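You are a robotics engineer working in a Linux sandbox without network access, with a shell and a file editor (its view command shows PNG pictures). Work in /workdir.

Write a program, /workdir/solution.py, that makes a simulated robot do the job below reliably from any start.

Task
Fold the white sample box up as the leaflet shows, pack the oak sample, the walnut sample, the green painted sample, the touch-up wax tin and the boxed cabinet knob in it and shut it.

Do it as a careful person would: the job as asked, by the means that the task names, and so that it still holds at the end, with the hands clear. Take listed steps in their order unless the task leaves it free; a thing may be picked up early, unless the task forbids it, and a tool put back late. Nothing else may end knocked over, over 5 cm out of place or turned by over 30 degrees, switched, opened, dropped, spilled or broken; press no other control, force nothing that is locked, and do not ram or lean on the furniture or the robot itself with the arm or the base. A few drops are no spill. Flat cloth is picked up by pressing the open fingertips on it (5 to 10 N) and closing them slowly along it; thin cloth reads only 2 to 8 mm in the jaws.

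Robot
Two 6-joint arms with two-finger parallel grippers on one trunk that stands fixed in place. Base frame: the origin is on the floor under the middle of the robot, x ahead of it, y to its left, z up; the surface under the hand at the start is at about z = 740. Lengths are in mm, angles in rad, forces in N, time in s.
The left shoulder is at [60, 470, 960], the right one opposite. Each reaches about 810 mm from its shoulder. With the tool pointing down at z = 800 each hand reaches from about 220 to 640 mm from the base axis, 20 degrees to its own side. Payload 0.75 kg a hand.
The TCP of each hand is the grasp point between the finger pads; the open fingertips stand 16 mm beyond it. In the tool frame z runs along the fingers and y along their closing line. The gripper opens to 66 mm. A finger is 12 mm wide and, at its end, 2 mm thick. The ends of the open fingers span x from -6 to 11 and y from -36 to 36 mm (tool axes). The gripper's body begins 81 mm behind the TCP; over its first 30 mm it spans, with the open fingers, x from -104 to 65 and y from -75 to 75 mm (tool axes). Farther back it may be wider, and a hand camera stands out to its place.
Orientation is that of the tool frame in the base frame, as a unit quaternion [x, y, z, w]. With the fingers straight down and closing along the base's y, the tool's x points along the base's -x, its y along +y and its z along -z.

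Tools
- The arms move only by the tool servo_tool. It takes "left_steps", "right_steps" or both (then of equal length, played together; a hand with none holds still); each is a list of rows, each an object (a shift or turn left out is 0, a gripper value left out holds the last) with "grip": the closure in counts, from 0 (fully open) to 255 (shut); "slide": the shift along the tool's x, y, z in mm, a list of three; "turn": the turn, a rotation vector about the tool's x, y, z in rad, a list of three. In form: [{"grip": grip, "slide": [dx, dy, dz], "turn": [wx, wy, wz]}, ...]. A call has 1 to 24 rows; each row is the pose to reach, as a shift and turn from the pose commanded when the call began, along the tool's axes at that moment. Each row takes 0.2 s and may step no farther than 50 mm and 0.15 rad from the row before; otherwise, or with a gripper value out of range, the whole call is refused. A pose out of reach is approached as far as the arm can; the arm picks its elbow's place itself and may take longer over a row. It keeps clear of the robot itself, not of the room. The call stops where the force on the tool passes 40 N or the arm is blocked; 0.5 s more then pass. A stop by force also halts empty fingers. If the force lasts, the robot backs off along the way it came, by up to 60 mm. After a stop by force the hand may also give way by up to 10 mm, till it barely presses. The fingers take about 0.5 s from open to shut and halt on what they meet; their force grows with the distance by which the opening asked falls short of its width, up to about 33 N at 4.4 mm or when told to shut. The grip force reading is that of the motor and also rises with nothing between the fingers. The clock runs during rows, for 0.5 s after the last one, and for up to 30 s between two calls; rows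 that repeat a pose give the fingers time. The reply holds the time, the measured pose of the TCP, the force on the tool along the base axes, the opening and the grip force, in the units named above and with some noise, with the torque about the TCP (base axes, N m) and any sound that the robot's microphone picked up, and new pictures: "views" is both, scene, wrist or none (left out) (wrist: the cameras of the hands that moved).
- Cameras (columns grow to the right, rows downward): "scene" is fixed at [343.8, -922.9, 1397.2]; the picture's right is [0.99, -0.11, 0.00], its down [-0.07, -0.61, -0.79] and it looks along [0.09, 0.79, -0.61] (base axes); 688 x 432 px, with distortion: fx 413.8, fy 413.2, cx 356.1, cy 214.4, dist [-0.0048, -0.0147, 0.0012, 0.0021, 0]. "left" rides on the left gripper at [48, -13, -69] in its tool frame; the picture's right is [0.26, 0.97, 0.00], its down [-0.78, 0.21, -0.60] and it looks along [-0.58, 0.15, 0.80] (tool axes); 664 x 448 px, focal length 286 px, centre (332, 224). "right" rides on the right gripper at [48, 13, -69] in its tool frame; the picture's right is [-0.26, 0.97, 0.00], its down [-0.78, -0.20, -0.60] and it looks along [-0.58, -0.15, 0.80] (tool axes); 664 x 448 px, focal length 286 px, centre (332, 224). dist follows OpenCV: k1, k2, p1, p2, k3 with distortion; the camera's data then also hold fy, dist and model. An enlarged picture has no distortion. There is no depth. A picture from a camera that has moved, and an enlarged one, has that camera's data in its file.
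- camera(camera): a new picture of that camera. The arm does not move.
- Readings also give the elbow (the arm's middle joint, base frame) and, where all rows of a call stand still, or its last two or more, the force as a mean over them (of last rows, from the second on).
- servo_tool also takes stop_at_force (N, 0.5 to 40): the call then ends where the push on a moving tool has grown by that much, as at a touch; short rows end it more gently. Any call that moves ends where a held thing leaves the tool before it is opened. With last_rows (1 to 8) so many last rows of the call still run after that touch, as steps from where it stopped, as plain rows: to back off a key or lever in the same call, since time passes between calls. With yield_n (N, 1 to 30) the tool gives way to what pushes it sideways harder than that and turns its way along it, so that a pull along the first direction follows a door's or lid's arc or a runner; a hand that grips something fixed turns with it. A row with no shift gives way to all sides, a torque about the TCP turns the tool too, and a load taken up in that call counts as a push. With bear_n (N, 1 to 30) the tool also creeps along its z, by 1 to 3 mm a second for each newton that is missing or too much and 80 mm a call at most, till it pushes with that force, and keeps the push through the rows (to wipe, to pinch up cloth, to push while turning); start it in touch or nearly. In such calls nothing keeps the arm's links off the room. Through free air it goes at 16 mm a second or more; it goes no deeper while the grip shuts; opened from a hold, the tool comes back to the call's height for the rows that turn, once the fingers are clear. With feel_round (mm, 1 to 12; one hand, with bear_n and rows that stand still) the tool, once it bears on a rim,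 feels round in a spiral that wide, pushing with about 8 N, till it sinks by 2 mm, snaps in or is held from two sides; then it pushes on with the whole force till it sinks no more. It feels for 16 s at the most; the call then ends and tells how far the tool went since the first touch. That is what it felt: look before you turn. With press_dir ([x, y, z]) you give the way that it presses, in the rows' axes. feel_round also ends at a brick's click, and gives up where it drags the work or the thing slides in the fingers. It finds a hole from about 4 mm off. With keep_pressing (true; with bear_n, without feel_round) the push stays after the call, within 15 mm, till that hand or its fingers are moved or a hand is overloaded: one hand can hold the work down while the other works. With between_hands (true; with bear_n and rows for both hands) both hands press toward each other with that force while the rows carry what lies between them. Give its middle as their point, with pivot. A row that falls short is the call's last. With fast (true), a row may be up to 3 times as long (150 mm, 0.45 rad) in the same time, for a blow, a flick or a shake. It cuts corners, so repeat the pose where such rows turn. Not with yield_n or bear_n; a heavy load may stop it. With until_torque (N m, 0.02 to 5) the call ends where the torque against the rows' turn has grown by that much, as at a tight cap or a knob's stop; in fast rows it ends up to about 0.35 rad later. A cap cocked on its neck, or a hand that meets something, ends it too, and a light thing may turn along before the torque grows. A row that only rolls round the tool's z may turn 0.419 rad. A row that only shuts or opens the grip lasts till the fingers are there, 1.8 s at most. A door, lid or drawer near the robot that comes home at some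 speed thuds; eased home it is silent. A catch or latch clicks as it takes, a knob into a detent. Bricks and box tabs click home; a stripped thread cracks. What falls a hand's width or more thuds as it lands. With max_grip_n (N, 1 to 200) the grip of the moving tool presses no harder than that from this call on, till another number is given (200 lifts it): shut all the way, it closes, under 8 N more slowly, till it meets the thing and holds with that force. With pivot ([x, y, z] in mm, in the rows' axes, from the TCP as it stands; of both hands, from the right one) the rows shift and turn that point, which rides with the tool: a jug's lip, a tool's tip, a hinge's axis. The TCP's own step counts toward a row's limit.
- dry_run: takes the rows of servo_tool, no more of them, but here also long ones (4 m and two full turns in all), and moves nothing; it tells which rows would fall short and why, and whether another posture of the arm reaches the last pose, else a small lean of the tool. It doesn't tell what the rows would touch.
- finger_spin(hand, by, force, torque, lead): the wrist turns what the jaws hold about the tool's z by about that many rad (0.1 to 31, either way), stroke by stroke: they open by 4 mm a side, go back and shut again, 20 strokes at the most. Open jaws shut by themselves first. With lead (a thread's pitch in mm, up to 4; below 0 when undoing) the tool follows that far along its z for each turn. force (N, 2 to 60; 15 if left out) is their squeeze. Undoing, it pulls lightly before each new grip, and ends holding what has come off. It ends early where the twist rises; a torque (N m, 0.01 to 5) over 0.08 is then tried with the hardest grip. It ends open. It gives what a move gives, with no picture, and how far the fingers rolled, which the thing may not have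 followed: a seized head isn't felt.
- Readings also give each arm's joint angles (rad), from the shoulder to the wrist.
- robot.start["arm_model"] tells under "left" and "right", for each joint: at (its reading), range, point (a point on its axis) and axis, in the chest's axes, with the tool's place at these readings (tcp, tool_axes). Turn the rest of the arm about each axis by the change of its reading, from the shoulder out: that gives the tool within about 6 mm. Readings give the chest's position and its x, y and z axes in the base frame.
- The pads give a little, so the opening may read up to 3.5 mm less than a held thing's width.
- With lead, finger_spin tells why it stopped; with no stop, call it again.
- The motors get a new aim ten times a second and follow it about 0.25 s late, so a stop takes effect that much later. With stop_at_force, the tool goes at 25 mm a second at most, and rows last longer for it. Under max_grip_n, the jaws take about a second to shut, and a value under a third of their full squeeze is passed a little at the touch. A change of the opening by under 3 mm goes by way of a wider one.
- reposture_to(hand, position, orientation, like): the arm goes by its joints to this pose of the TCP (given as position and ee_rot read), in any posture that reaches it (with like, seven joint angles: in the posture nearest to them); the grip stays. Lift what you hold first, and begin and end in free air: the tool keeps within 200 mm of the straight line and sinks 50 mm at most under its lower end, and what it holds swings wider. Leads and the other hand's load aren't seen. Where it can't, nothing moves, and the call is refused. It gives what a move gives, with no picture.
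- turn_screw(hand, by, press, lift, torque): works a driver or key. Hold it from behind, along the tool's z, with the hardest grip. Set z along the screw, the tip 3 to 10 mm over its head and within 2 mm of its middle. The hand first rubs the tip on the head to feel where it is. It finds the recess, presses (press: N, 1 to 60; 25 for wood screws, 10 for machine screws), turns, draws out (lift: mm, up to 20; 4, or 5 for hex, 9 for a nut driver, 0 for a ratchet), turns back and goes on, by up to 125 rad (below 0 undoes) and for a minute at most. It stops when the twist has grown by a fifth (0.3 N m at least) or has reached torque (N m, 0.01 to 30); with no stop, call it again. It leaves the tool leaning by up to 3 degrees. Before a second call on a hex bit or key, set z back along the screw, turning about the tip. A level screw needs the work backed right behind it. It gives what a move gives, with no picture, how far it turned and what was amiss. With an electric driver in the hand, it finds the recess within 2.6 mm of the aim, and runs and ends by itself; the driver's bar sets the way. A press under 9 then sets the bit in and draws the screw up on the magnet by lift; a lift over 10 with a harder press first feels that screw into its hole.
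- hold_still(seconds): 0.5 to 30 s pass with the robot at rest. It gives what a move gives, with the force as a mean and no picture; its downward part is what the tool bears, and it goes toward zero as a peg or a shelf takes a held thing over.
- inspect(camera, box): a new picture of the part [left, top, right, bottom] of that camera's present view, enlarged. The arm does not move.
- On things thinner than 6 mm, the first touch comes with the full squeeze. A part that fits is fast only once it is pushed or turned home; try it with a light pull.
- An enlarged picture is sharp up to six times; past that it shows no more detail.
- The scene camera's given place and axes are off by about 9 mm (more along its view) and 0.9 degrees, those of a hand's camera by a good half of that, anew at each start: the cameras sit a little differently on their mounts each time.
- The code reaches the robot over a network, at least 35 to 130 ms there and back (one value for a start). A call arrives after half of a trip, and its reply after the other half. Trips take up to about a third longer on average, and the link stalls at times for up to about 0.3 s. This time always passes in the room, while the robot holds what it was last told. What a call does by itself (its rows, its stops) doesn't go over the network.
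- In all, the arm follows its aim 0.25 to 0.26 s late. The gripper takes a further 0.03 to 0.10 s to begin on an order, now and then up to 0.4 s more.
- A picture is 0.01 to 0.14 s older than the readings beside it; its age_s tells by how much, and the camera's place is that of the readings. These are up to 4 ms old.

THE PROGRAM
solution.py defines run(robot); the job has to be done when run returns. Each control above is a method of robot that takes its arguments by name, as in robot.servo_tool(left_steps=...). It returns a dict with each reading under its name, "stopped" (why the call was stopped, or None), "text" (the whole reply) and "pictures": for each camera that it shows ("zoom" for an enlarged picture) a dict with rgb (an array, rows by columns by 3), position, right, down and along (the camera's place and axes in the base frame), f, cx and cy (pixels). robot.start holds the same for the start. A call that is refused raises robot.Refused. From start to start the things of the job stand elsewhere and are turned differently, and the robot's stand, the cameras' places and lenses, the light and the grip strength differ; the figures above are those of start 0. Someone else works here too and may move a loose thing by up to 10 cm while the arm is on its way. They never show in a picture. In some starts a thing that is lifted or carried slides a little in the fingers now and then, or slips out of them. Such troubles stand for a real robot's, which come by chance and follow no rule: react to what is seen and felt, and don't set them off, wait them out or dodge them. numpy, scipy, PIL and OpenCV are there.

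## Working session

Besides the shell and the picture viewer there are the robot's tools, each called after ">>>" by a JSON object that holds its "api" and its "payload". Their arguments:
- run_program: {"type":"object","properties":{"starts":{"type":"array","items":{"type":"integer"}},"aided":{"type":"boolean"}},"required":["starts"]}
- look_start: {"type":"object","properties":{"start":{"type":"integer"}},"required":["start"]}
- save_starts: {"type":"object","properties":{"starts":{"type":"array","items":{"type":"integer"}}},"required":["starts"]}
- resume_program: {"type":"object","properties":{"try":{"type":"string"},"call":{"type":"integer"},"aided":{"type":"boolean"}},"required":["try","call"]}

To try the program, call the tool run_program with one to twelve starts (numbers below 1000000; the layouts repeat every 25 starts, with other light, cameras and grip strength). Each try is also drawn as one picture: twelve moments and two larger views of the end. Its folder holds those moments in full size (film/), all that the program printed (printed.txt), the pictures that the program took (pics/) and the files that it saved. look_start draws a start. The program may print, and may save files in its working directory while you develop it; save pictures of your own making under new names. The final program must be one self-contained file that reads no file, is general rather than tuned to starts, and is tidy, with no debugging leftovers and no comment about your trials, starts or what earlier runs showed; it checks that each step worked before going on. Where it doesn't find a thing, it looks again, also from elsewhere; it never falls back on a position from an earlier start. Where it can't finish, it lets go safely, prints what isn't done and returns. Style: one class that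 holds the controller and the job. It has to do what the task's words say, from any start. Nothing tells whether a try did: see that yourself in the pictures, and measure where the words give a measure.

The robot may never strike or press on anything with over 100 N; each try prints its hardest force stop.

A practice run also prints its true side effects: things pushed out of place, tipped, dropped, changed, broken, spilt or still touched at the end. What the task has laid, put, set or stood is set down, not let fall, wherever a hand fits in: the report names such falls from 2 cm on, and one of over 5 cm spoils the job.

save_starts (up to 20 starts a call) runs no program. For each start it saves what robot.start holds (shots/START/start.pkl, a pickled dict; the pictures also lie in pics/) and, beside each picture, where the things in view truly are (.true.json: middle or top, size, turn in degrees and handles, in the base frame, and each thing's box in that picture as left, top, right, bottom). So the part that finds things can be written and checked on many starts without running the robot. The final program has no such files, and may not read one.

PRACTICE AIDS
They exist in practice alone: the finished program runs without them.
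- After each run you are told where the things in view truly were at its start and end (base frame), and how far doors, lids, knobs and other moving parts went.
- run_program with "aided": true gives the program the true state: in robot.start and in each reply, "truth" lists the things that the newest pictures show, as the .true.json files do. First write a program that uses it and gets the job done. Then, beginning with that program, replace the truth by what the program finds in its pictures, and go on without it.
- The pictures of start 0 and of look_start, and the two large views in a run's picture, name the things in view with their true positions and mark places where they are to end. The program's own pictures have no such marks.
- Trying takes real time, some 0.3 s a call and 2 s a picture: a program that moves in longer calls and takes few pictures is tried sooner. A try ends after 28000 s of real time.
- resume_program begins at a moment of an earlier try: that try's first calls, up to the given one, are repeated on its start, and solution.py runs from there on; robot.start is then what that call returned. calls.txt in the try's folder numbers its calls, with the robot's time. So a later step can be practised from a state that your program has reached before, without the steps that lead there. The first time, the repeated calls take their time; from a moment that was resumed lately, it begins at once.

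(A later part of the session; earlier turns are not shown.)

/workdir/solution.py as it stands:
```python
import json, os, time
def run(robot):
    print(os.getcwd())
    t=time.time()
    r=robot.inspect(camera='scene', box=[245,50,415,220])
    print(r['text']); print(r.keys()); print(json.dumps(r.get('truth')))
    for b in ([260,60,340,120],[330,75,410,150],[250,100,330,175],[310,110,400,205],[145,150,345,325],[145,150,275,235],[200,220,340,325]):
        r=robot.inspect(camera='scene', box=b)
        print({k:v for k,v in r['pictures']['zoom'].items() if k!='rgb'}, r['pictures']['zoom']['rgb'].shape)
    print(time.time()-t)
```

```bash
cd /workdir; ls -R runs/003_start4; cat runs/003_start4/calls.txt; head -c 1500 runs/003_start4/printed.txt; python3 -c "
from PIL import Image
import glob
F=sorted(glob.glob('runs/003_start4/pics/*zoom*.png'))
print(F)
W=Image.new('RGB',(688*2,433*2))
for i,f in enumerate(F[1:5]): W.paste(Image.open(f),(688*(i%2),433*(i//2)))
W.save('/tmp/m.png')
for i,f in enumerate(F[:1]+F[5:8]): W.paste(Image.open(f),(688*(i%2),433*(i//2)))
W.save('/tmp/m2.png')"
```

```text
runs/003_start4:
calls.txt
film
film.png
pics
printed.txt
solution.py

runs/003_start4/film:
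00_0s.png
01_0s.png
02_0s.png
03_0s.png
04_0s.png
05_0s.png
06_0s.png
07_0s.png
08_0s.png
09_0s.png
10_0s.png
11_0s.png

runs/003_start4/pics:
000_left.json
000_left.png
000_right.json
000_right.png
000_scene.json
000_scene.png
001_zoom.json
001_zoom.png
002_zoom.json
002_zoom.png
003_zoom.json
003_zoom.png
004_zoom.json
004_zoom.png
005_zoom.json
005_zoom.png
006_zoom.json
006_zoom.png
007_zoom.json
007_zoom.png
008_zoom.json
008_zoom.png
1 0.1 s inspect
2 0.1 s inspect
3 0.2 s inspect
4 0.2 s inspect
5 0.3 s inspect
6 0.3 s inspect
7 0.4 s inspect
8 0.4 s inspect
/workdir/runs/003_start4
2.54 times; it has an f, cx and cy of its own
dict_keys(['stopped', 'text', '2.54 times; it has an f, cx and cy of its own', 'truth', 'pictures'])
[{"name": "white sample box", "centre": [438.0, 62.0, 741.0], "size": [223.0, 183.0, 3.0], "yaw": -25.0, "tilt": 0, "foot_top_z": [740.0, 743.0]}, {"name": "oak sample", "centre": [494.0, -247.0, 749.0], "size": [72.0, 46.0, 19.0], "yaw": -165.0, "tilt": 0, "foot_top_z": [740.0, 759.0]}, {"name": "white sample box inside", "top": [439.0, 64.0, 743.0], "size": [196.0, 146.0], "yaw": -25.0}, {"name": "walnut sample", "centre": [664.0, -222.0, 749.0], "size": [72.0, 46.0, 19.0], "yaw": 164.0, "tilt": 0, "foot_top_z": [740.0, 759.0]}, {"name": "green painted sample", "centre": [664.0, -306.0, 749.0], "size": [72.0, 46.0, 19.0], "yaw": 155.0, "tilt": 0, "foot_top_z": [740.0, 759.0]}, {"name": "touch-up wax tin", "centre": [366.0, 465.0, 750.0], "size": [51.0, 51.0, 20.0], "yaw": 21.0, "tilt": 0, "foot_top_z": [740.0, 760.0]}, {"name": "boxed cabinet knob", "centre": [630.0, 502.0, 752.0], "size": [66.0, 44.0, 24.0], "yaw": -67.0, "tilt": 0, "foot_top_z": [740.0, 764.0]}, {"name": "white sample box left back ear", "centre": [361.0, 227.0, 741.0],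 "handles": [[381.0, 243.0, 741.0]], "moves": "turns", "axis": [0.91, -0.42, 0.0], "pivot": [348.0, 201.0, 741.0], "now": 0.0, "shut_open": [90.0, 0.0]}, {"name": "white sample box left lid wing", "centre": [421.0, 331.0, 741.0], "handles": [[411.0, 350.0, 741.0]], "moves['runs/003_start4/pics/001_zoom.png', 'runs/003_start4/pics/002_zoom.png', 'runs/003_start4/pics/003_zoom.png', 'runs/003_start4/pics/004_zoom.png', 'runs/003_start4/pics/005_zoom.png', 'runs/003_start4/pics/006_zoom.png', 'runs/003_start4/pics/007_zoom.png', 'runs/003_start4/pics/008_zoom.png']
```

View /tmp/m.png

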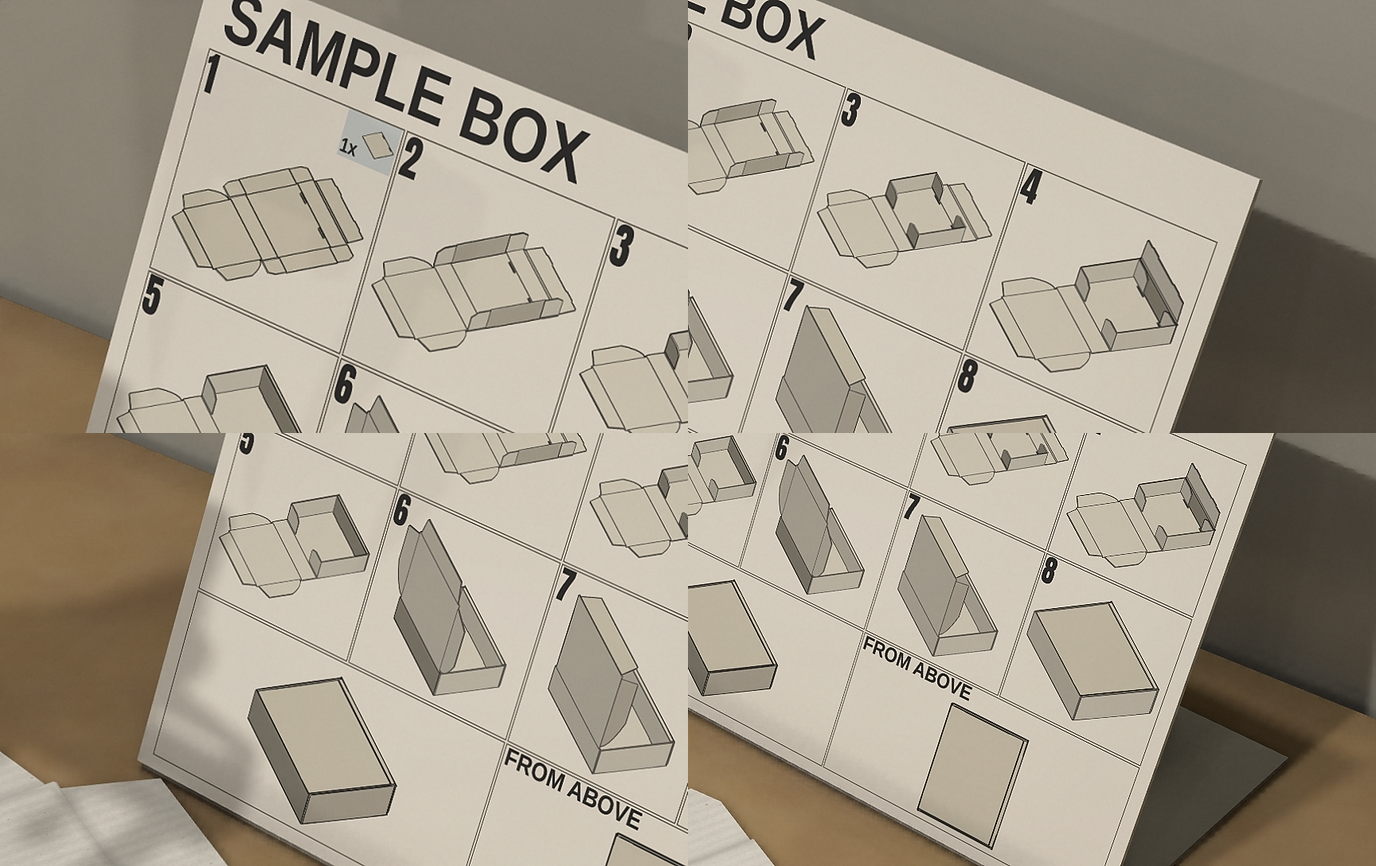

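View /tmp/m2.png

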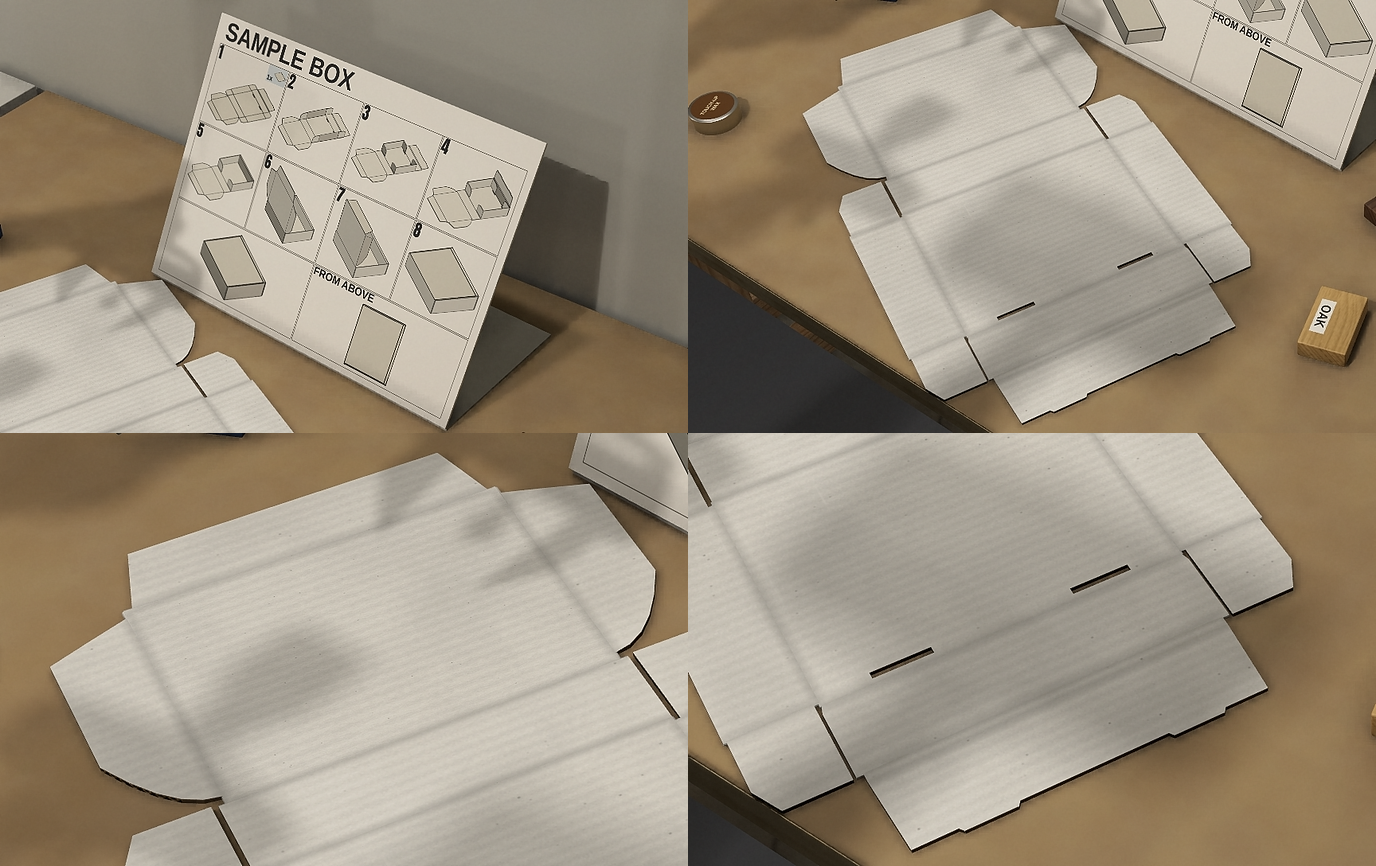

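```bash
cd /workdir; mkdir -p dev; cat > /tmp/a.py <<'E'
import json,glob,pickle,numpy as np,collections
A=collections.defaultdict(list)
data=[]
for s in range(25):
    T={}
    for f in glob.glob(f'shots/{s}/pics/*.true.json'):
        for t in json.load(open(f))['things']: T[t['name']]=t
    P={}
    for n,t in T.items():
        if not n.startswith('white'): continue
        for k in('centre','pivot','top'):
            if k in t: P[n[17:]+':'+k]=np.array(t[k][:2])
        if 'handles' in t: P[n[17:]+':h']=np.array(t['handles'][0][:2])
    b=T['white sample box']
    data.append([P,np.array(b['centre'][:2]),np.radians(b['yaw'])])
R=lambda a:np.array([[np.cos(a),-np.sin(a)],[np.sin(a),np.cos(a)]])
for it in range(10):
    A=collections.defaultdict(list)
    for P,c,a in data:
        for k,p in P.items(): A[k].append(R(a).T@(p-c))
    M={k:np.mean(v,0) for k,v in A.items()}
    for d in data:
        P=d[0];X=np.array([M[k] for k in P]);Y=np.array(list(P.values()))
        x=X-X.mean(0);y=Y-Y.mean(0)
        a=np.arctan2((x[:,0]*y[:,1]-x[:,1]*y[:,0]).sum(),(x*y).sum());d[2]=a;d[1]=Y.mean(0)-R(a)@X.mean(0)
for k in sorted(M): print(k,M[k].round(1),np.std(A[k],0).round(2),len(A[k]))
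pickle.dump([(d[1],d[2]) for d in data],open('dev/blankposes.pkl','wb'))
for i,d in enumerate(data): print(i,d[1].round(1),round(np.degrees(d[2]),2))
E
python3 /tmp/a.py; python3 -c "
import cv2,scipy,numpy;print(cv2.__version__,scipy.__version__,numpy.__version__)
import matplotlib"; which gcc g++ cc
```

```text
:centre [ 0. -0.] [0.28 0.28] 25
back wall:centre [-1.000e-01  1.195e+02] [0.24 0.23] 20
back wall:pivot [-0.  91.7] [0.29 0.24] 20
front wall:centre [   0.  -119.3] [0.23 0.25] 19
front wall:pivot [ -0.  -91.5] [0.27 0.26] 19
inner wall:centre [ 1.000e-01 -1.803e+02] [0.24 0.23] 17
inner wall:h [ 1.000e-01 -1.997e+02] [0.34 0.27] 17
inner wall:pivot [   0.2 -153.4] [0.2 0.3] 17
inside:top [0.  1.8] [0.26 0.26] 25
left back ear:centre [-139.   117.6] [0.3  0.28] 20
left back ear:h [-128.3  140.2] [0.29 0.32] 20
left back ear:pivot [-139.8   88.2] [0.23 0.25] 20
left front ear:centre [-139.  -117.6] [0.27 0.19] 19
left front ear:h [-128.1 -140.2] [0.34 0.32] 19
left front ear:pivot [-139.7  -88.3] [0.2  0.23] 19
left lid wing:centre [-128.6  236.7] [0.26 0.31] 21
left lid wing:h [-145.9  249.9] [0.21 0.29] 21
left lid wing:pivot [-107.1  233.3] [0.26 0.28] 21
left side:centre [-139.1    0. ] [0.27 0.26] 20
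left side:pivot [-1.115e+02  1.000e-01] [0.26 0.26] 20
lid flap:centre [-1.000e-01  3.428e+02] [0.23 0.22] 11
lid flap:h [-1.000e-01  3.586e+02] [0.23 0.23] 11
lid flap:pivot [1.000e-01 3.197e+02] [0.32 0.19] 11
lid:centre [-1.000e-01  2.333e+02] [0.27 0.29] 20
lid:pivot [  0.  146.6] [0.34 0.23] 20
right back ear:centre [139.  117.8] [0.2  0.33] 8
right back ear:h [134.7 140.3] [0.21 0.26] 8
right back ear:pivot [139.8  88.2] [0.18 0.25] 8
right front ear:centre [ 139.1 -117.5] [0.21 0.26] 10
right front ear:h [ 134.8 -140.1] [0.33 0.25] 10
right front ear:pivot [139.8 -88.2] [0.29 0.28] 10
right lid wing:centre [128.7 236.9] [0.28 0.2 ] 11
right lid wing:h [146. 250.] [0.2 0.3] 11
right lid wing:pivot [106.9 233.4] [0.27 0.25] 11
right side:centre [ 1.393e+02 -1.000e-01] [0.17 0.19] 10
right side:pivot [111.4   0.2] [0.21 0.35] 10
wall top:centre [ 1.000e-01 -1.502e+02] [0.29 0.36] 17
wall top:pivot [ 1.000e-01 -1.465e+02] [0.22 0.18] 17
0 [ 400.8 -155.8] -12.18
1 [321.2 -21.9] -19.18
2 [395.9 -92.7] 26.78
3 [ 399.  -109.8] -7.57
4 [438.1  62.2] -24.85
5 [453.2  40.8] 162.89
6 [349.3 -25.1] 4.95
7 [411.2 -36.1] 6.16
8 [461.1 -46.5] 16.06
9 [413.2 -24.1] 23.77
10 [443.8  -8.9] 4.86
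11 [ 436.3 -126.6] -1.73
12 [424.5 -77.7] -0.36
13 [401.9 -25.7] -0.04
14 [381.6 -87.7] 10.2
15 [461.3 -72.6] 13.32
16 [454.5 -94.2] 30.36
17 [408.4 -51. ] -18.6
18 [ 454.1 -108.9] -5.72
19 [372.2 -92.9] 23.73
20 [389.9  53.5] 35.8
21 [458.1 -91.8] 27.89
22 [ 437.5 -149.8] 12.5
23 [401.6 -67. ] -14.91
24 [453.3 -89.7] 26.96
4.12.0 1.16.1 2.3.5Traceback (most recent call last):
  File "<string>", line 3, in <module>
    import matplotlib
ModuleNotFoundError: No module named 'matplotlib'
which: no gcc in (/usr/local/sbin:/usr/local/bin:/usr/sbin:/usr/bin:/sbin:/bin)
which: no g++ in (/usr/local/sbin:/usr/local/bin:/usr/sbin:/usr/bin:/sbin:/bin)
which: no cc in (/usr/local/sbin:/usr/local/bin:/usr/sbin:/usr/bin:/sbin:/bin)
```

View /workdir/runs/003_start4/film.png

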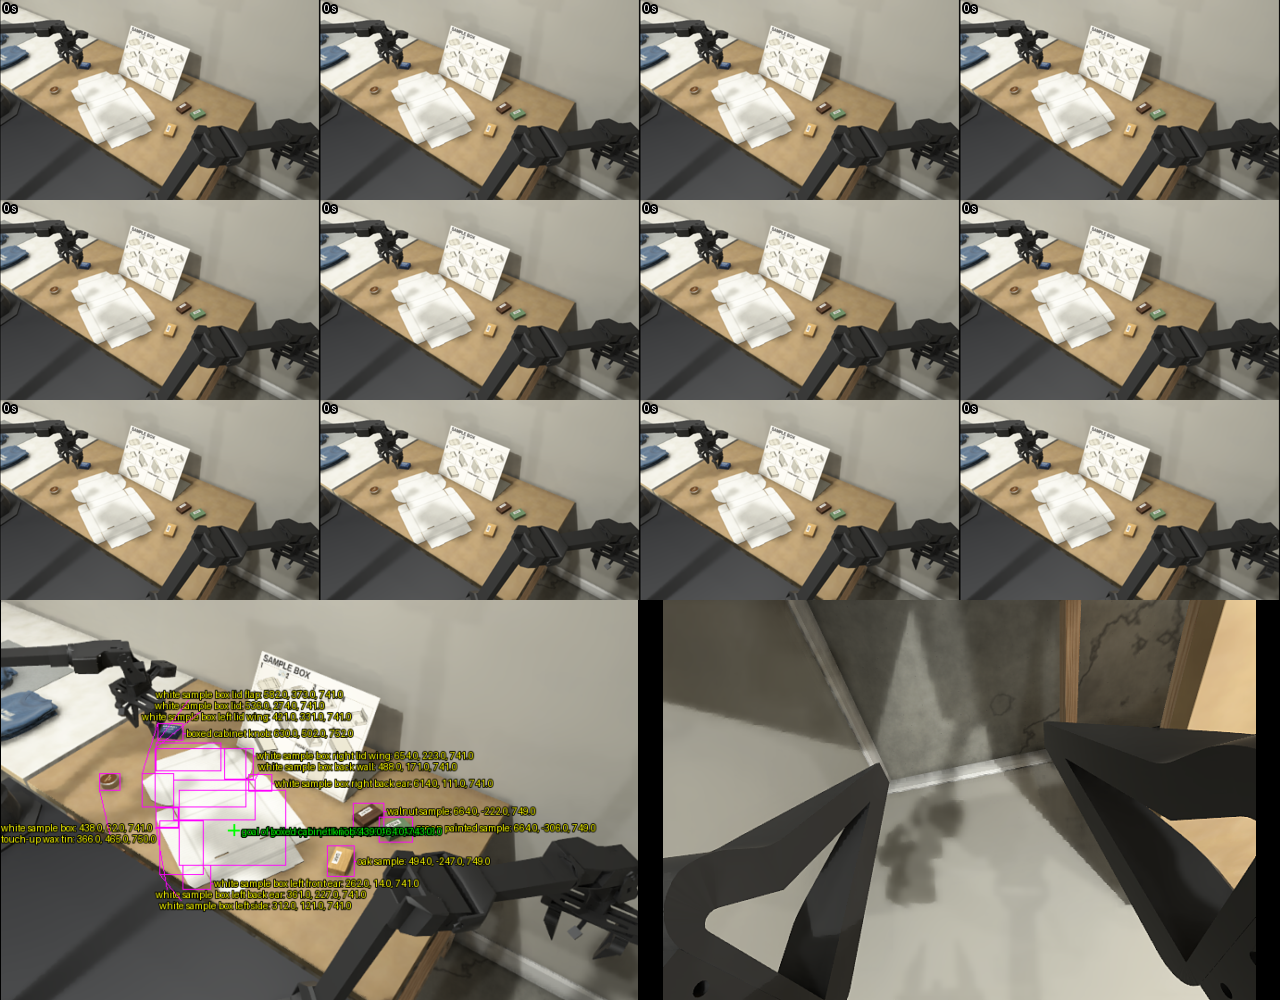

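```bash
cd /workdir; cat > dev/lib0.py <<'E'
import json, os, time, pickle
import numpy as np
from scipy.spatial.transform import Rotation as Rot
np.set_printoptions(precision=1, suppress=True, linewidth=200)
def T_(R,p):
    T=np.eye(4);T[:3,:3]=R;T[:3,3]=p;return T
def rv(v): return Rot.from_rotvec(v).as_matrix()
def lg(R): return Rot.from_matrix(R).as_rotvec()
def unit(v): v=np.array(v,float);return v/np.linalg.norm(v)
DOWN=np.diag([-1.,1,-1])
def ori(az,tilt,roll=0):
    "fingers lean toward azimuth az by tilt; roll about tool z"
    a,t,r=np.radians([az,tilt,roll])
    return rv([0,0,a])@rv([0,-t,0])@DOWN@rv([0,0,r])
class Bot:
    def __init__(s,robot):
        s.r=robot;s.last=robot.start;s.log=[]
        s.cmd={h:s.meas(h) for h in('left','right')}
    def meas(s,h): return T_(Rot.from_quat(s.last[h+'_ee_rot']).as_matrix(),s.last[h+'_position'])
    def call(s,paths,grips={},**kw):
        args={}
        for h,P in paths.items():
            C=s.cmd[h];rows=[]
            for T in P:
                D=np.linalg.inv(C)@T
                row={'slide':D[:3,3].tolist(),'turn':lg(D[:3,:3]).tolist()}
                if h in grips: row['grip']=grips[h]
                rows.append(row)
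            args[h+'_steps']=rows
        t=time.time()
        r=s.r.servo_tool(**args,**kw);s.last=r
        for h,P in paths.items(): s.cmd[h]=P[-1]
        s.log.append(dict(cmd={h:s.cmd[h].copy() for h in s.cmd},reply=r,wall=time.time()-t))
        return r
    def move(s,goals,grips={},step=35,ang=.12,views='none',**kw):
        n=1
        for h,G in goals.items():
            D=np.linalg.inv(s.cmd[h])@G
            n=max(n,int(np.ceil(np.linalg.norm(D[:3,3])/step)),int(np.ceil(np.linalg.norm(lg(D[:3,:3]))/ang)))
        paths={}
        for h,G in goals.items():
            C=s.cmd[h];w=lg(C[:3,:3].T@G[:3,:3])
            paths[h]=[T_(C[:3,:3]@rv(w*k/n),C[:3,3]+(G[:3,3]-C[:3,3])*k/n) for k in range(1,n+1)]+[G]
        n+=1
        for i in range(0,n,20):
            r=s.call({h:P[i:i+20] for h,P in paths.items()},grips,views=views if i+20>=n else 'none',**kw)
            if r['stopped']: break
        return r
    def save(s): pickle.dump(s.log,open('log.pkl','wb'))
E
cat dev/lib0.py > solution.py; cat >> solution.py <<'E'
def run(robot):
    b=Bot(robot)
    def rep(r,h):
        M=b.meas(h);C=b.cmd[h]
        print(h,'t',r['time_s'],'wall %.1f'%b.log[-1]['wall'],'cmd',C[:3,3],'err',M[:3,3]-C[:3,3],np.degrees(lg(M[:3,:3]@C[:3,:3].T)),r[h+'_ft_force'],r['stopped'],len(r.get('truth',[])))
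    r=b.move({'left':T_(ori(-30,0),[350,400,1000])});print(r['text']);print(r.keys())
    for p,az,tl,ro in [([400,-250,1000],45,0,0),([330,-280,950],45,-10,0),([330,-280,850],45,0,0),([380,-200,850],45,0,0),([380,-200,800],45,20,0),([380,-200,800],0,0,0),([380,-200,800],90,0,0),([380,-200,800],180,0,0),([380,-200,800],90,0,0),([380,-200,800],-80,0,0),([400,-100,900],45,0,0),([400,0,850],55,30,0)]:
        r=b.move({'right':T_(ori(az,tl,ro),p)},views='wrist');rep(r,'right')
    print(r['text'])
    r=b.move({'right':T_(ori(45,0),[400,-200,780])},{'right':255},views='both');rep(r,'right')
    for z in range(770,735,-3):
        r=b.move({'right':T_(ori(45,0),[400,-200,z])});rep(r,'right')
    r=b.move({'right':T_(ori(45,0),[400,-200,790])});rep(r,'right')
    r=b.move({'right':T_(ori(45,0),[400,-200,730])},step=5,stop_at_force=4);rep(r,'right');print(r['text'])
    b.cmd['right']=b.meas('right')
    r=b.move({'right':T_(ori(45,0),[400,-200,790])});rep(r,'right')
    r=robot.dry_run(right_steps=[{'slide':[-500,0,0]}]);print(r)
    r=robot.dry_run(right_steps=[{'slide':[0,0,0]}]);print(r)
    b.save()
E
```

```text
(no output)
```

>>> {"api": "run_program", "payload": {"starts": [0], "aided": true}}

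```text
start 0: the program ran to its end; ended at 55 s after 32 calls; force stops 0; side effects: none; picture: runs/004_start0/film.png
truly, at the start (base frame, mm): white sample box middle [401.0, -156.0, 741.0], turned -12.0 degrees; oak sample middle [684.0, -341.0, 749.0], turned -151.0 degrees; white sample box inside top [401.0, -154.0, 743.0], turned -12.0 degrees; walnut sample middle [493.0, -543.0, 749.0], turned 98.0 degrees; green painted sample middle [526.0, -393.0, 749.0], turned 59.0 degrees; touch-up wax tin middle [610.0, 271.0, 750.0], turned 142.0 degrees; boxed cabinet knob middle [528.0, 390.0, 752.0], turned -104.0 degrees; white sample box right front ear middle [512.0, -300.0, 741.0], turned to -0.0 degrees (shut 90.0, open 0.0); white sample box front wall middle [376.0, -272.0, 741.0], turned to -0.0 degrees (shut 90.0, open 0.0); white sample box wall top middle [369.0, -303.0, 741.0], turned to -0.0 degrees (shut 90.0, open 0.0); white sample box inner wall middle [363.0, -332.0, 741.0], turned to -0.0 degrees (shut 90.0, open 0.0); white sample box right side middle [537.0, -185.0, 741.0], turned to 0.0 degrees (shut 90.0, open 0.0); white sample box left lid wing middle [325.0, 103.0, 741.0], turned to 0.0 degrees (shut 90.0, open 0.0); white sample box lid middle [450.0, 72.0, 741.0], turned to 0.0 degrees (shut 90.0, open 0.0); white sample box left back ear middle [290.0, -12.0, 741.0], turned to 0.0 degrees (shut 90.0, open 0.0); white sample box back wall middle [426.0, -39.0, 741.0], turned to -0.0 degrees (shut 90.0, open 0.0)
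truly, at the end (base frame, mm): white sample box middle [401.0, -156.0, 742.0], turned -12.0 degrees; oak sample middle [684.0, -341.0, 749.0], turned -151.0 degrees; white sample box inside top [401.0, -154.0, 743.0], turned -12.0 degrees; walnut sample middle [493.0, -543.0, 749.0], turned 98.0 degrees; green painted sample middle [526.0, -393.0, 749.0], turned 59.0 degrees; touch-up wax tin middle [610.0, 271.0, 750.0], turned 142.0 degrees; boxed cabinet knob middle [528.0, 390.0, 752.0], turned -104.0 degrees; white sample box front wall middle [376.0, -272.0, 742.0], turned to 0.0 degrees (shut 90.0, open 0.0); white sample box wall top middle [369.0, -302.0, 742.0], turned to -0.0 degrees (shut 90.0, open 0.0); white sample box inner wall middle [363.0, -332.0, 742.0], turned to -0.0 degrees (shut 90.0, open 0.0); white sample box right side middle [537.0, -185.0, 742.0], turned to 0.0 degrees (shut 90.0, open 0.0); white sample box right front ear middle [512.0, -300.0, 742.0], turned to 0.0 degrees (shut 90.0, open 0.0); white sample box left side middle [265.0, -126.0, 742.0], turned to 0.0 degrees (shut 90.0, open 0.0); white sample box left front ear middle [240.0, -241.0, 742.0], turned to 0.0 degrees (shut 90.0, open 0.0); white sample box back wall middle [426.0, -39.0, 742.0], turned to -0.0 degrees (shut 90.0, open 0.0); white sample box right back ear middle [562.0, -70.0, 742.0], turned to 0.0 degrees (shut 90.0, open 0.0)
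truly, parts that move: white sample box right front ear turns from 90 (shut) to 0 (open) degrees: -0 at the start, -0 to -0 on the way, 0 at the end; white sample box front wall turns from 90 (shut) to 0 (open) degrees: -0 at the start, -0 to -0 on the way, 0 at the end; white sample box wall top turns from 90 (shut) to 0 (open) degrees: -0 at the start, -0 to -0 on the way, -0 at the end; white sample box inner wall turns from 90 (shut) to 0 (open) degrees: -0 at the start, -0 to -0 on the way, -0 at the end; white sample box right side turns from 90 (shut) to 0 (open) degrees: 0 at the start, 0 to 0 on the way, 0 at the end; white sample box left lid wing turns from 90 (shut) to 0 (open) degrees: 0 at the start, 0 to 0 on the way, 0 at the end; white sample box lid turns from 90 (shut) to 0 (open) degrees: 0 at the start, 0 to 0 on the way, 0 at the end; white sample box left back ear turns from 90 (shut) to 0 (open) degrees: 0 at the start, 0 to 0 on the way, 0 at the end
w': -12.0}, {'name': 'walnut sample', 'centre': [493.0, -543.0, 749.0], 'size': [72.0, 46.0, 19.0], 'yaw': 98.0, 'tilt': 0, 'foot_top_z': [740.0, 759.0]}, {'name': 'green painted sample', 'centre': [526.0, -393.0, 749.0], 'size': [72.0, 46.0, 19.0], 'yaw': 59.0, 'tilt': 0, 'foot_top_z': [740.0, 759.0]}, {'name': 'touch-up wax tin', 'centre': [610.0, 271.0, 750.0], 'size': [51.0, 51.0, 20.0], 'yaw': 142.0, 'tilt': 0, 'foot_top_z': [740.0, 760.0]}, {'name': 'boxed cabinet knob', 'centre': [528.0, 390.0, 752.0], 'size': [66.0, 44.0, 24.0], 'yaw': -104.0, 'tilt': 0, 'foot_top_z': [740.0, 764.0]}, {'name': 'white sample box front wall', 'centre': [376.0, -272.0, 742.0], 'moves': 'turns', 'axis': [-0.98, 0.21, 0.0], 'pivot': [382.0, -245.0, 741.0], 'now': 0.0, 'shut_open': [90.0, 0.0]}, {'name': 'white sample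 box wall top', 'centre': [369.0, -302.0, 742.0], 'moves': 'turns', 'axis': [-0.98, 0.21, 0.0], 'pivot': [370.0, -299.0, 742.0], 'now': -0.0, 'shut_open': [90.0, 0.0]}, {'name': 'white sample box inner wall', 'centre': [363.0, -332.0, 742.0], 'handles': [[359.0, -351.0, 742.0]], 'moves': 'turns', 'axis': [-0.98, 0.21, 0.0], 'pivot': [369.0, -306.0, 742.0], 'now': -0.0, 'shut_open': [90.0, 0.0]}, {'name': 'white sample box right side', 'centre': [537.0, -185.0, 742.0], 'moves': 'turns', 'axis': [-0.21, -0.98, 0.0], 'pivot': [510.0, -179.0, 742.0], 'now': 0.0, 'shut_open': [90.0, 0.0]}, {'name': 'white sample box right front ear', 'centre': [512.0, -300.0, 742.0], 'handles': [[503.0, -321.0, 742.0]], 'moves': 'turns', 'axis': [-0.98, 0.21, 0.0], 'pivot': [519.0, -271.0, 742.0], 'now': 0.0, 'shut_open': [90.0, 0.0]}, {'name': 'white sample box left side', 'centre': [265.0, -126.0, 742.0], 'moves': 'turns', 'axis': [0.21, 0.98, 0.0], 'pivot': [292.0, -132.0, 742.0], 'now': 0.0, 'shut_open': [90.0, 0.0]}, {'name': 'white sample box left front ear', 'centre': [240.0, -241.0, 742.0], 'handles': [[246.0, -266.0, 742.0]], 'moves': 'turns', 'axis': [-0.98, 0.21, 0.0], 'pivot': [246.0, -212.0, 742.0], 'now': 0.0, 'shut_open': [90.0, 0.0]}, {'name': 'white sample box back wall', 'centre': [426.0, -39.0, 742.0], 'moves': 'turns', 'axis': [0.98, -0.21, 0.0], 'pivot': [420.0, -66.0, 742.0], 'now': -0.0, 'shut_open': [90.0, 0.0]}, {'name': 'white sample box right back ear', 'centre': [562.0, -70.0, 742.0], 'handles': [[562.0, -47.0, 742.0]], 'moves': 'turns', 'axis': [0.98, -0.21, 0.0], 'pivot': [556.0, -99.0, 742.0], 'now': 0.0, 'shut_open': [90.0, 0.0]}], 'pictures': {}}
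```

```bash
cd /workdir; cat $(ls -d runs/* | tail -1)/printed.txt
```

```text
time_s: 2.8
left_position: [350.8, 398.0, 996.7]
left_ee_rot: [0.255, 0.967, -0.008, 0.0]
left_ft_force: [5.7, -2.3, 0.3]
left_torque: [0.07, 0.08, 0.07]
left_opening: 66.0
left_finger_force: 0.1
left_joint angles: [0.232, -0.169, 0.0, 1.974, 0.016, 1.339, -0.29]
left_elbow: [67.9, 467.9, 1266.1]
right_position: [446.2, -288.8, 976.5]
right_ee_rot: [-0.003, 1.0, -0.005, -0.01]
right_ft_force: [-2.1, -1.2, -0.8]
right_torque: [0.08, -0.06, -0.03]
right_opening: 66.0
right_finger_force: 0.0
right_joint angles: [0.44, 0.269, 0.0, 1.494, -0.002, 1.403, 0.435]
right_elbow: [184.0, -412.0, 1233.0]
left joints allow a turn about the tool's z of: [2.618, -3.316]
chest position: [0.0, -0.0, 960.1]
chest axes: [[1.0, 0.0, 0.0], [0.0, 1.0, 0.0], [0.0, 0.0, 1.0]]
dict_keys(['stopped', 'text', 'time_s', 'left_position', 'left_ee_rot', 'left_ft_force', 'left_torque', 'left_opening', 'left_finger_force', 'left_joint angles', 'left_elbow', 'right_position', 'right_ee_rot', 'right_ft_force', 'right_torque', 'right_opening', 'right_finger_force', 'right_joint angles', 'right_elbow', "left joints allow a turn about the tool's z of", 'chest position', 'chest axes', 'truth', 'pictures'])
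right t 4.9 wall 2.1 cmd [ 400. -250. 1000.] err [ 1.4 -1.3 -3.2] [-0.4  0.3 -0.4] [6.0, 3.6, 0.3] None 16
right t 6.3 wall 2.1 cmd [ 330. -280.  950.] err [ 2.6  0.4 -2.5] [-0.3  0.   0.1] [5.4, 3.2, -0.3] None 16
right t 7.7 wall 1.8 cmd [ 330. -280.  850.] err [2.8 2.4 4.1] [ 0.1 -0.8  0.3] [0.1, 1.4, 2.8] None 16
right t 9.1 wall 1.5 cmd [ 380. -200.  850.] err [ 1.1 -3.7  2.1] [-0.3 -0.2  0.3] [-4.4, -4.4, -0.2] None 16
right t 10.4 wall 1.5 cmd [ 380. -200.  800.] err [ 0.4  0.9 -1.8] [-0.4  0.1  0.1] [3.1, 4.2, -2.5] None 16
right t 12.8 wall 2.2 cmd [ 380. -200.  800.] err [-0.8 -0.6  1.9] [-0.2 -0.3  0.5] [-5.0, -3.6, 1.6] None 16
right t 16.4 wall 3.6 cmd [ 380. -200.  800.] err [0.7 1.  2.1] [-0.  -0.2 -0.1] [-2.1, -0.9, 1.5] None 16
right t 20.0 wall 3.2 cmd [ 380. -200.  800.] err [1.7 0.7 1.8] [-0.  -0.5 -0.1] [-1.4, -1.2, 0.8] None 16
right t 23.7 wall 3.2 cmd [ 380. -200.  800.] err [1.9 0.2 1.7] [-0.1 -0.6  0.5] [-1.8, -1.0, 0.8] None 16
right t 30.0 wall 2.4 cmd [ 380. -200.  800.] err [1.2 0.  1.7] [-0.1 -0.2  0.7] [-1.5, -1.2, 0.6] None 16
right t 34.6 wall 3.5 cmd [ 400. -100.  900.] err [ 1.5 -3.7 -0.2] [-0.2 -0.4 -0.8] [-5.4, -6.1, 0.0] None 16
right t 36.6 wall 2.8 cmd [400.   0. 850.] err [ 4.5 -0.8  3.3] [-0.3 -0.4 -0.4] [0.3, 2.0, 3.1] None 16
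time_s: 36.6
left_position: [349.8, 398.7, 996.8]
left_ee_rot: [0.255, 0.967, -0.008, 0.0]
left_ft_force: [2.6, -1.3, 0.3]
left_torque: [-0.02, 0.04, 0.06]
left_opening: 66.0
left_finger_force: 0.0
left_joint angles: [0.23, -0.175, 0.0, 1.979, 0.017, 1.337, -0.291]
left_elbow: [66.0, 469.0, 1265.8]
right_position: [404.5, -0.8, 853.3]
right_ee_rot: [-0.444, 0.858, 0.115, 0.232]
right_ft_force: [0.3, 2.0, 3.1]
right_torque: [-0.09, 0.09, -0.06]
right_opening: 66.0
right_finger_force: 0.1
right_joint angles: [0.937, 0.607, 0.0, 1.471, 0.002, 0.539, -0.021]
right_elbow: [189.8, -292.9, 1171.9]
right joints allow a turn about the tool's z of: [2.967, -2.967]
chest position: [0.0, -0.0, 960.1]
chest axes: [[1.0, 0.0, 0.0], [0.0, 1.0, 0.0], [0.0, 0.0, 1.0]]
right t 38.7 wall 2.6 cmd [ 400. -200.  780.] err [3.6 1.3 2. ] [ 0.2 -0.5 -0.3] [2.4, 2.2, -0.7] None 16
right t 39.7 wall 0.6 cmd [ 400. -200.  770.] err [4.2 2.  6.5] [ 0.4 -0.7 -0.3] [0.8, 0.6, 1.5] None 16
right t 40.7 wall 0.6 cmd [ 400. -200.  767.] err [4.  1.7 5.6] [ 0.4 -0.7 -0.3] [0.8, 0.7, 2.5] None 16
right t 41.7 wall 0.6 cmd [ 400. -200.  764.] err [3.9 1.7 5.5] [ 0.4 -0.6 -0.3] [-1.1, 0.7, 3.0] None 16
right t 42.6 wall 0.6 cmd [ 400. -200.  761.] err [4.  1.9 5.6] [ 0.4 -0.7 -0.3] [0.8, 0.6, 2.0] None 16
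right t 43.6 wall 0.6 cmd [ 400. -200.  758.] err [3.5 1.4 3.7] [ 0.3 -0.6 -0.3] [-1.3, -1.2, 2.0] None 16
right t 44.6 wall 0.7 cmd [ 400. -200.  755.] err [3.6 1.3 4.4] [ 0.3 -0.6 -0.3] [-1.0, -0.3, 1.9] None 16
right t 45.5 wall 1.7 cmd [ 400. -200.  752.] err [3.7 1.3 7.2] [ 0.3 -0.6 -0.2] [-2.7, -2.7, 9.3] None 16
right t 46.5 wall 1.1 cmd [ 400. -200.  749.] err [ 3.8  1.3 10.1] [ 0.3 -0.6 -0.2] [-4.8, -3.7, 13.3] None 16
right t 47.5 wall 1.1 cmd [ 400. -200.  746.] err [ 3.9  1.3 13.1] [ 0.3 -0.6 -0.2] [-6.1, -4.7, 19.2] None 16
right t 48.4 wall 1.0 cmd [ 400. -200.  743.] err [ 4.   1.4 16. ] [ 0.3 -0.6 -0.2] [-8.2, -7.1, 23.8] None 16
right t 49.4 wall 1.1 cmd [ 400. -200.  740.] err [ 4.2  1.8 18.9] [ 0.3 -0.7 -0.2] [-10.1, -7.2, 26.6] None 16
right t 50.4 wall 1.1 cmd [ 400. -200.  737.] err [ 4.5  2.  21.9] [ 0.3 -0.7 -0.2] [-12.8, -10.2, 31.7] None 16
right t 51.5 wall 1.7 cmd [ 400. -200.  790.] err [-0.5 -1.8 -6.7] [-0.6  0.5 -0.2] [2.6, 0.7, -4.1] None 16
right t 54.0 wall 1.6 cmd [ 400. -200.  730.] err [ 4.5  2.  29.2] [ 0.4 -0.8 -0.2] [1.5, 1.3, 2.4] stopped in row 10 (right hand): the force on the tool changed by as much as was asked; the commanded pose now lies on the row's line, as far along as the tool got 16
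time_s: 54.0
left_position: [349.8, 398.8, 997.0]
left_ee_rot: [0.255, 0.967, -0.009, 0.001]
left_ft_force: [2.4, -0.2, 1.0]
left_torque: [0.07, 0.1, 0.05]
left_opening: 66.0
left_finger_force: 0.0
left_joint angles: [0.229, -0.176, 0.0, 1.981, 0.017, 1.335, -0.293]
left_elbow: [66.0, 469.0, 1265.8]
right_position: [404.5, -198.0, 759.2]
right_ee_rot: [-0.381, 0.925, 0.0, 0.008]
right_ft_force: [1.5, 1.3, 2.4]
right_torque: [-0.04, 0.01, 0.02]
right_opening: 0.0
right_finger_force: 26.2
right_joint angles: [0.67, 0.62, 0.0, 1.731, -0.005, 0.778, -0.11]
right_elbow: [233.9, -332.1, 1170.0]
right joints allow a turn about the tool's z of: [3.142, -2.967]
chest position: [-0.1, -0.0, 960.1]
chest axes: [[1.0, 0.0, 0.0001], [0.0, 1.0, 0.0], [-0.0001, 0.0, 1.0]]
stopped in row 10 (right hand): the force on the tool changed by as much as was asked; the commanded pose now lies on the row's line, as far along as the tool got
right t 55.0 wall 0.8 cmd [ 400. -200.  790.] err [-1.3 -1.1 -5.4] [-0.4  0.7 -0.3] [3.4, 3.4, -4.3] None 16
{'stopped': None, 'text': 'right hand would fall short: row 1 (row 1: joint 2 at its end (1 is at the shoulder); short by 332.0 mm and 0.0 rad; no clear posture reaches the last pose from here)', 'right hand would fall short': 'row 1 (row 1: joint 2 at its end (1 is at the shoulder); short by 332.0 mm and 0.0 rad; no clear posture reaches the last pose from here)', 'truth': [{'name': 'white sample box', 'centre': [401.0, -156.0, 742.0], 'size': [223.0, 183.0, 3.0], 'yaw': -12.0, 'tilt': 0, 'foot_top_z': [740.0, 743.0]}, {'name': 'oak sample', 'centre': [684.0, -341.0, 749.0], 'size': [72.0, 46.0, 19.0], 'yaw': -151.0, 'tilt': 0, 'foot_top_z': [740.0, 759.0]}, {'name': 'white sample box inside', 'top': [401.0, -154.0, 743.0], 'size': [196.0, 146.0], 'yaw':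 -12.0}, {'name': 'walnut sample', 'centre': [493.0, -543.0, 749.0], 'size': [72.0, 46.0, 19.0], 'yaw': 98.0, 'tilt': 0, 'foot_top_z': [740.0, 759.0]}, {'name': 'green painted sample', 'centre': [526.0, -393.0, 749.0], 'size': [72.0, 46.0, 19.0], 'yaw': 59.0, 'tilt': 0, 'foot_top_z': [740.0, 759.0]}, {'name': 'touch-up wax tin', 'centre': [610.0, 271.0, 750.0], 'size': [51.0, 51.0, 20.0], 'yaw': 142.0, 'tilt': 0, 'foot_top_z': [740.0, 760.0]}, {'name': 'boxed cabinet knob', 'centre': [528.0, 390.0, 752.0], 'size': [66.0, 44.0, 24.0], 'yaw': -104.0, 'tilt': 0, 'foot_top_z': [740.0, 764.0]}, {'name': 'white sample box front wall', 'centre': [376.0, -272.0, 742.0], 'moves': 'turns', 'axis': [-0.98, 0.21, 0.0], 'pivot': [382.0, -245.0, 741.0], 'now': 0.0, 'shut_open': [90.0, 0.0]}, {'name': 'white sample box wall top', 'centre': [369.0, -302.0, 742.0], 'moves': 'turns', 'axis': [-0.98, 0.21, 0.0], 'pivot': [370.0, -299.0, 742.0], 'now': -0.0, 'shut_open': [90.0, 0.0]}, {'name': 'white sample box inner wall', 'centre': [363.0, -332.0, 742.0], 'handles': [[359.0, -351.0, 742.0]], 'moves': 'turns', 'axis': [-0.98, 0.21, 0.0], 'pivot': [369.0, -306.0, 742.0], 'now': -0.0, 'shut_open': [90.0, 0.0]}, {'name': 'white sample box right side', 'centre': [537.0, -185.0, 742.0], 'moves': 'turns', 'axis': [-0.21, -0.98, 0.0], 'pivot': [510.0, -179.0, 742.0], 'now': 0.0, 'shut_open': [90.0, 0.0]}, {'name': 'white sample box right front ear', 'centre': [512.0, -300.0, 742.0], 'handles': [[503.0, -321.0, 742.0]], 'moves': 'turns', 'axis': [-0.98, 0.21, 0.0], 'pivot': [519.0, -271.0, 742.0], 'now': 0.0, 'shut_open': [90.0, 0.0]}, {'name': 'white sample box left side', 'centre': [265.0, -126.0, 742.0], 'moves': 'turns', 'axis': [0.21, 0.98, 0.0], 'pivot': [292.0, -132.0, 742.0], 'now': 0.0, 'shut_open':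 [90.0, 0.0]}, {'name': 'white sample box left front ear', 'centre': [240.0, -241.0, 742.0], 'handles': [[246.0, -266.0, 742.0]], 'moves': 'turns', 'axis': [-0.98, 0.21, 0.0], 'pivot': [246.0, -212.0, 742.0], 'now': 0.0, 'shut_open': [90.0, 0.0]}, {'name': 'white sample box back wall', 'centre': [426.0, -39.0, 742.0], 'moves': 'turns', 'axis': [0.98, -0.21, 0.0], 'pivot': [420.0, -66.0, 742.0], 'now': -0.0, 'shut_open': [90.0, 0.0]}, {'name': 'white sample box right back ear', 'centre': [562.0, -70.0, 742.0], 'handles': [[562.0, -47.0, 742.0]], 'moves': 'turns', 'axis': [0.98, -0.21, 0.0], 'pivot': [556.0, -99.0, 742.0], 'now': 0.0, 'shut_open': [90.0, 0.0]}], 'pictures': {}}
{'stopped': None, 'text': 'every row is in reach', 'every row is in reach': '', 'truth': [{'name': 'white sample box', 'centre': [401.0, -156.0, 742.0], 'size': [223.0, 183.0, 3.0], 'yaw': -12.0, 'tilt': 0, 'foot_top_z': [740.0, 743.0]}, {'name': 'oak sample', 'centre': [684.0, -341.0, 749.0], 'size': [72.0, 46.0, 19.0], 'yaw': -151.0, 'tilt': 0, 'foot_top_z': [740.0, 759.0]}, {'name': 'white sample box inside', 'top': [401.0, -154.0, 743.0], 'size': [196.0, 146.0], 'yaw': -12.0}, {'name': 'walnut sample', 'centre': [493.0, -543.0, 749.0], 'size': [72.0, 46.0, 19.0], 'yaw': 98.0, 'tilt': 0, 'foot_top_z': [740.0, 759.0]}, {'name': 'green painted sample', 'centre': [526.0, -393.0, 749.0], 'size': [72.0, 46.0, 19.0], 'yaw': 59.0, 'tilt': 0, 'foot_top_z': [740.0, 759.0]}, {'name': 'touch-up wax tin', 'centre': [610.0, 271.0, 750.0], 'size': [51.0, 51.0, 20.0], 'yaw': 142.0, 'tilt': 0, 'foot_top_z': [740.0, 760.0]}, {'name': 'boxed cabinet knob', 'centre': [528.0, 390.0, 752.0], 'size': [66.0, 44.0, 24.0], 'yaw': -104.0, 'tilt': 0, 'foot_top_z': [740.0, 764.0]}, {'name': 'white sample box front wall', 'centre':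 [376.0, -272.0, 742.0], 'moves': 'turns', 'axis': [-0.98, 0.21, 0.0], 'pivot': [382.0, -245.0, 741.0], 'now': 0.0, 'shut_open': [90.0, 0.0]}, {'name': 'white sample box wall top', 'centre': [369.0, -302.0, 742.0], 'moves': 'turns', 'axis': [-0.98, 0.21, 0.0], 'pivot': [370.0, -299.0, 742.0], 'now': -0.0, 'shut_open': [90.0, 0.0]}, {'name': 'white sample box inner wall', 'centre': [363.0, -332.0, 742.0], 'handles': [[359.0, -351.0, 742.0]], 'moves': 'turns', 'axis': [-0.98, 0.21, 0.0], 'pivot': [369.0, -306.0, 742.0], 'now': -0.0, 'shut_open': [90.0, 0.0]}, {'name': 'white sample box right side', 'centre': [537.0, -185.0, 742.0], 'moves': 'turns', 'axis': [-0.21, -0.98, 0.0], 'pivot': [510.0, -179.0, 742.0], 'now': 0.0, 'shut_open': [90.0, 0.0]}, {'name': 'white sample box right front ear', 'centre': [512.0, -300.0, 742.0], 'handles': [[503.0, -321.0, 742.0]], 'moves': 'turns', 'axis': [-0.98, 0.21, 0.0], 'pivot': [519.0, -271.0, 742.0], 'now': 0.0, 'shut_open': [90.0, 0.0]}, {'name': 'white sample box left side', 'centre': [265.0, -126.0, 742.0], 'moves': 'turns', 'axis': [0.21, 0.98, 0.0], 'pivot': [292.0, -132.0, 742.0], 'now': 0.0, 'shut_open': [90.0, 0.0]}, {'name': 'white sample box left front ear', 'centre': [240.0, -241.0, 742.0], 'handles': [[246.0, -266.0, 742.0]], 'moves': 'turns', 'axis': [-0.98, 0.21, 0.0], 'pivot': [246.0, -212.0, 742.0], 'now': 0.0, 'shut_open': [90.0, 0.0]}, {'name': 'white sample box back wall', 'centre': [426.0, -39.0, 742.0], 'moves': 'turns', 'axis': [0.98, -0.21, 0.0], 'pivot': [420.0, -66.0, 742.0], 'now': -0.0, 'shut_open': [90.0, 0.0]}, {'name': 'white sample box right back ear', 'centre': [562.0, -70.0, 742.0], 'handles': [[562.0, -47.0, 742.0]], 'moves': 'turns', 'axis': [0.98, -0.21, 0.0], 'pivot': [556.0, -99.0, 742.0], 'now':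 0.0, 'shut_open': [90.0, 0.0]}], 'pictures': {}}
```

```bash
cd /workdir; cat > dev/mont.py <<'E'
import sys
from PIL import Image,ImageDraw
def mont(F,out='/tmp/m.png',cols=3,scale=1.0):
    I=[Image.open(f).convert('RGB') if isinstance(f,str) else Image.fromarray(f) for f in F]
    w=int(max(i.width for i in I)*scale);h=int(max(i.height for i in I)*scale)
    W=Image.new('RGB',(w*cols,h*((len(I)+cols-1)//cols)))
    for k,(i,f) in enumerate(zip(I,F)):
        i=i.resize((int(i.width*scale),int(i.height*scale)),Image.LANCZOS)
        ImageDraw.Draw(i).text((3,3),f.split('/')[-1] if isinstance(f,str) else str(k),fill=(255,0,0))
        W.paste(i,(w*(k%cols),h*(k//cols)))
    W.save(out)
if __name__=='__main__': mont(sys.argv[3:],cols=int(sys.argv[1]),scale=float(sys.argv[2]))
E
python3 dev/mont.py 4 0.7 runs/004_start0/pics/0{0[2-9],1?}_right.png | head
```

```text
(no output)
```

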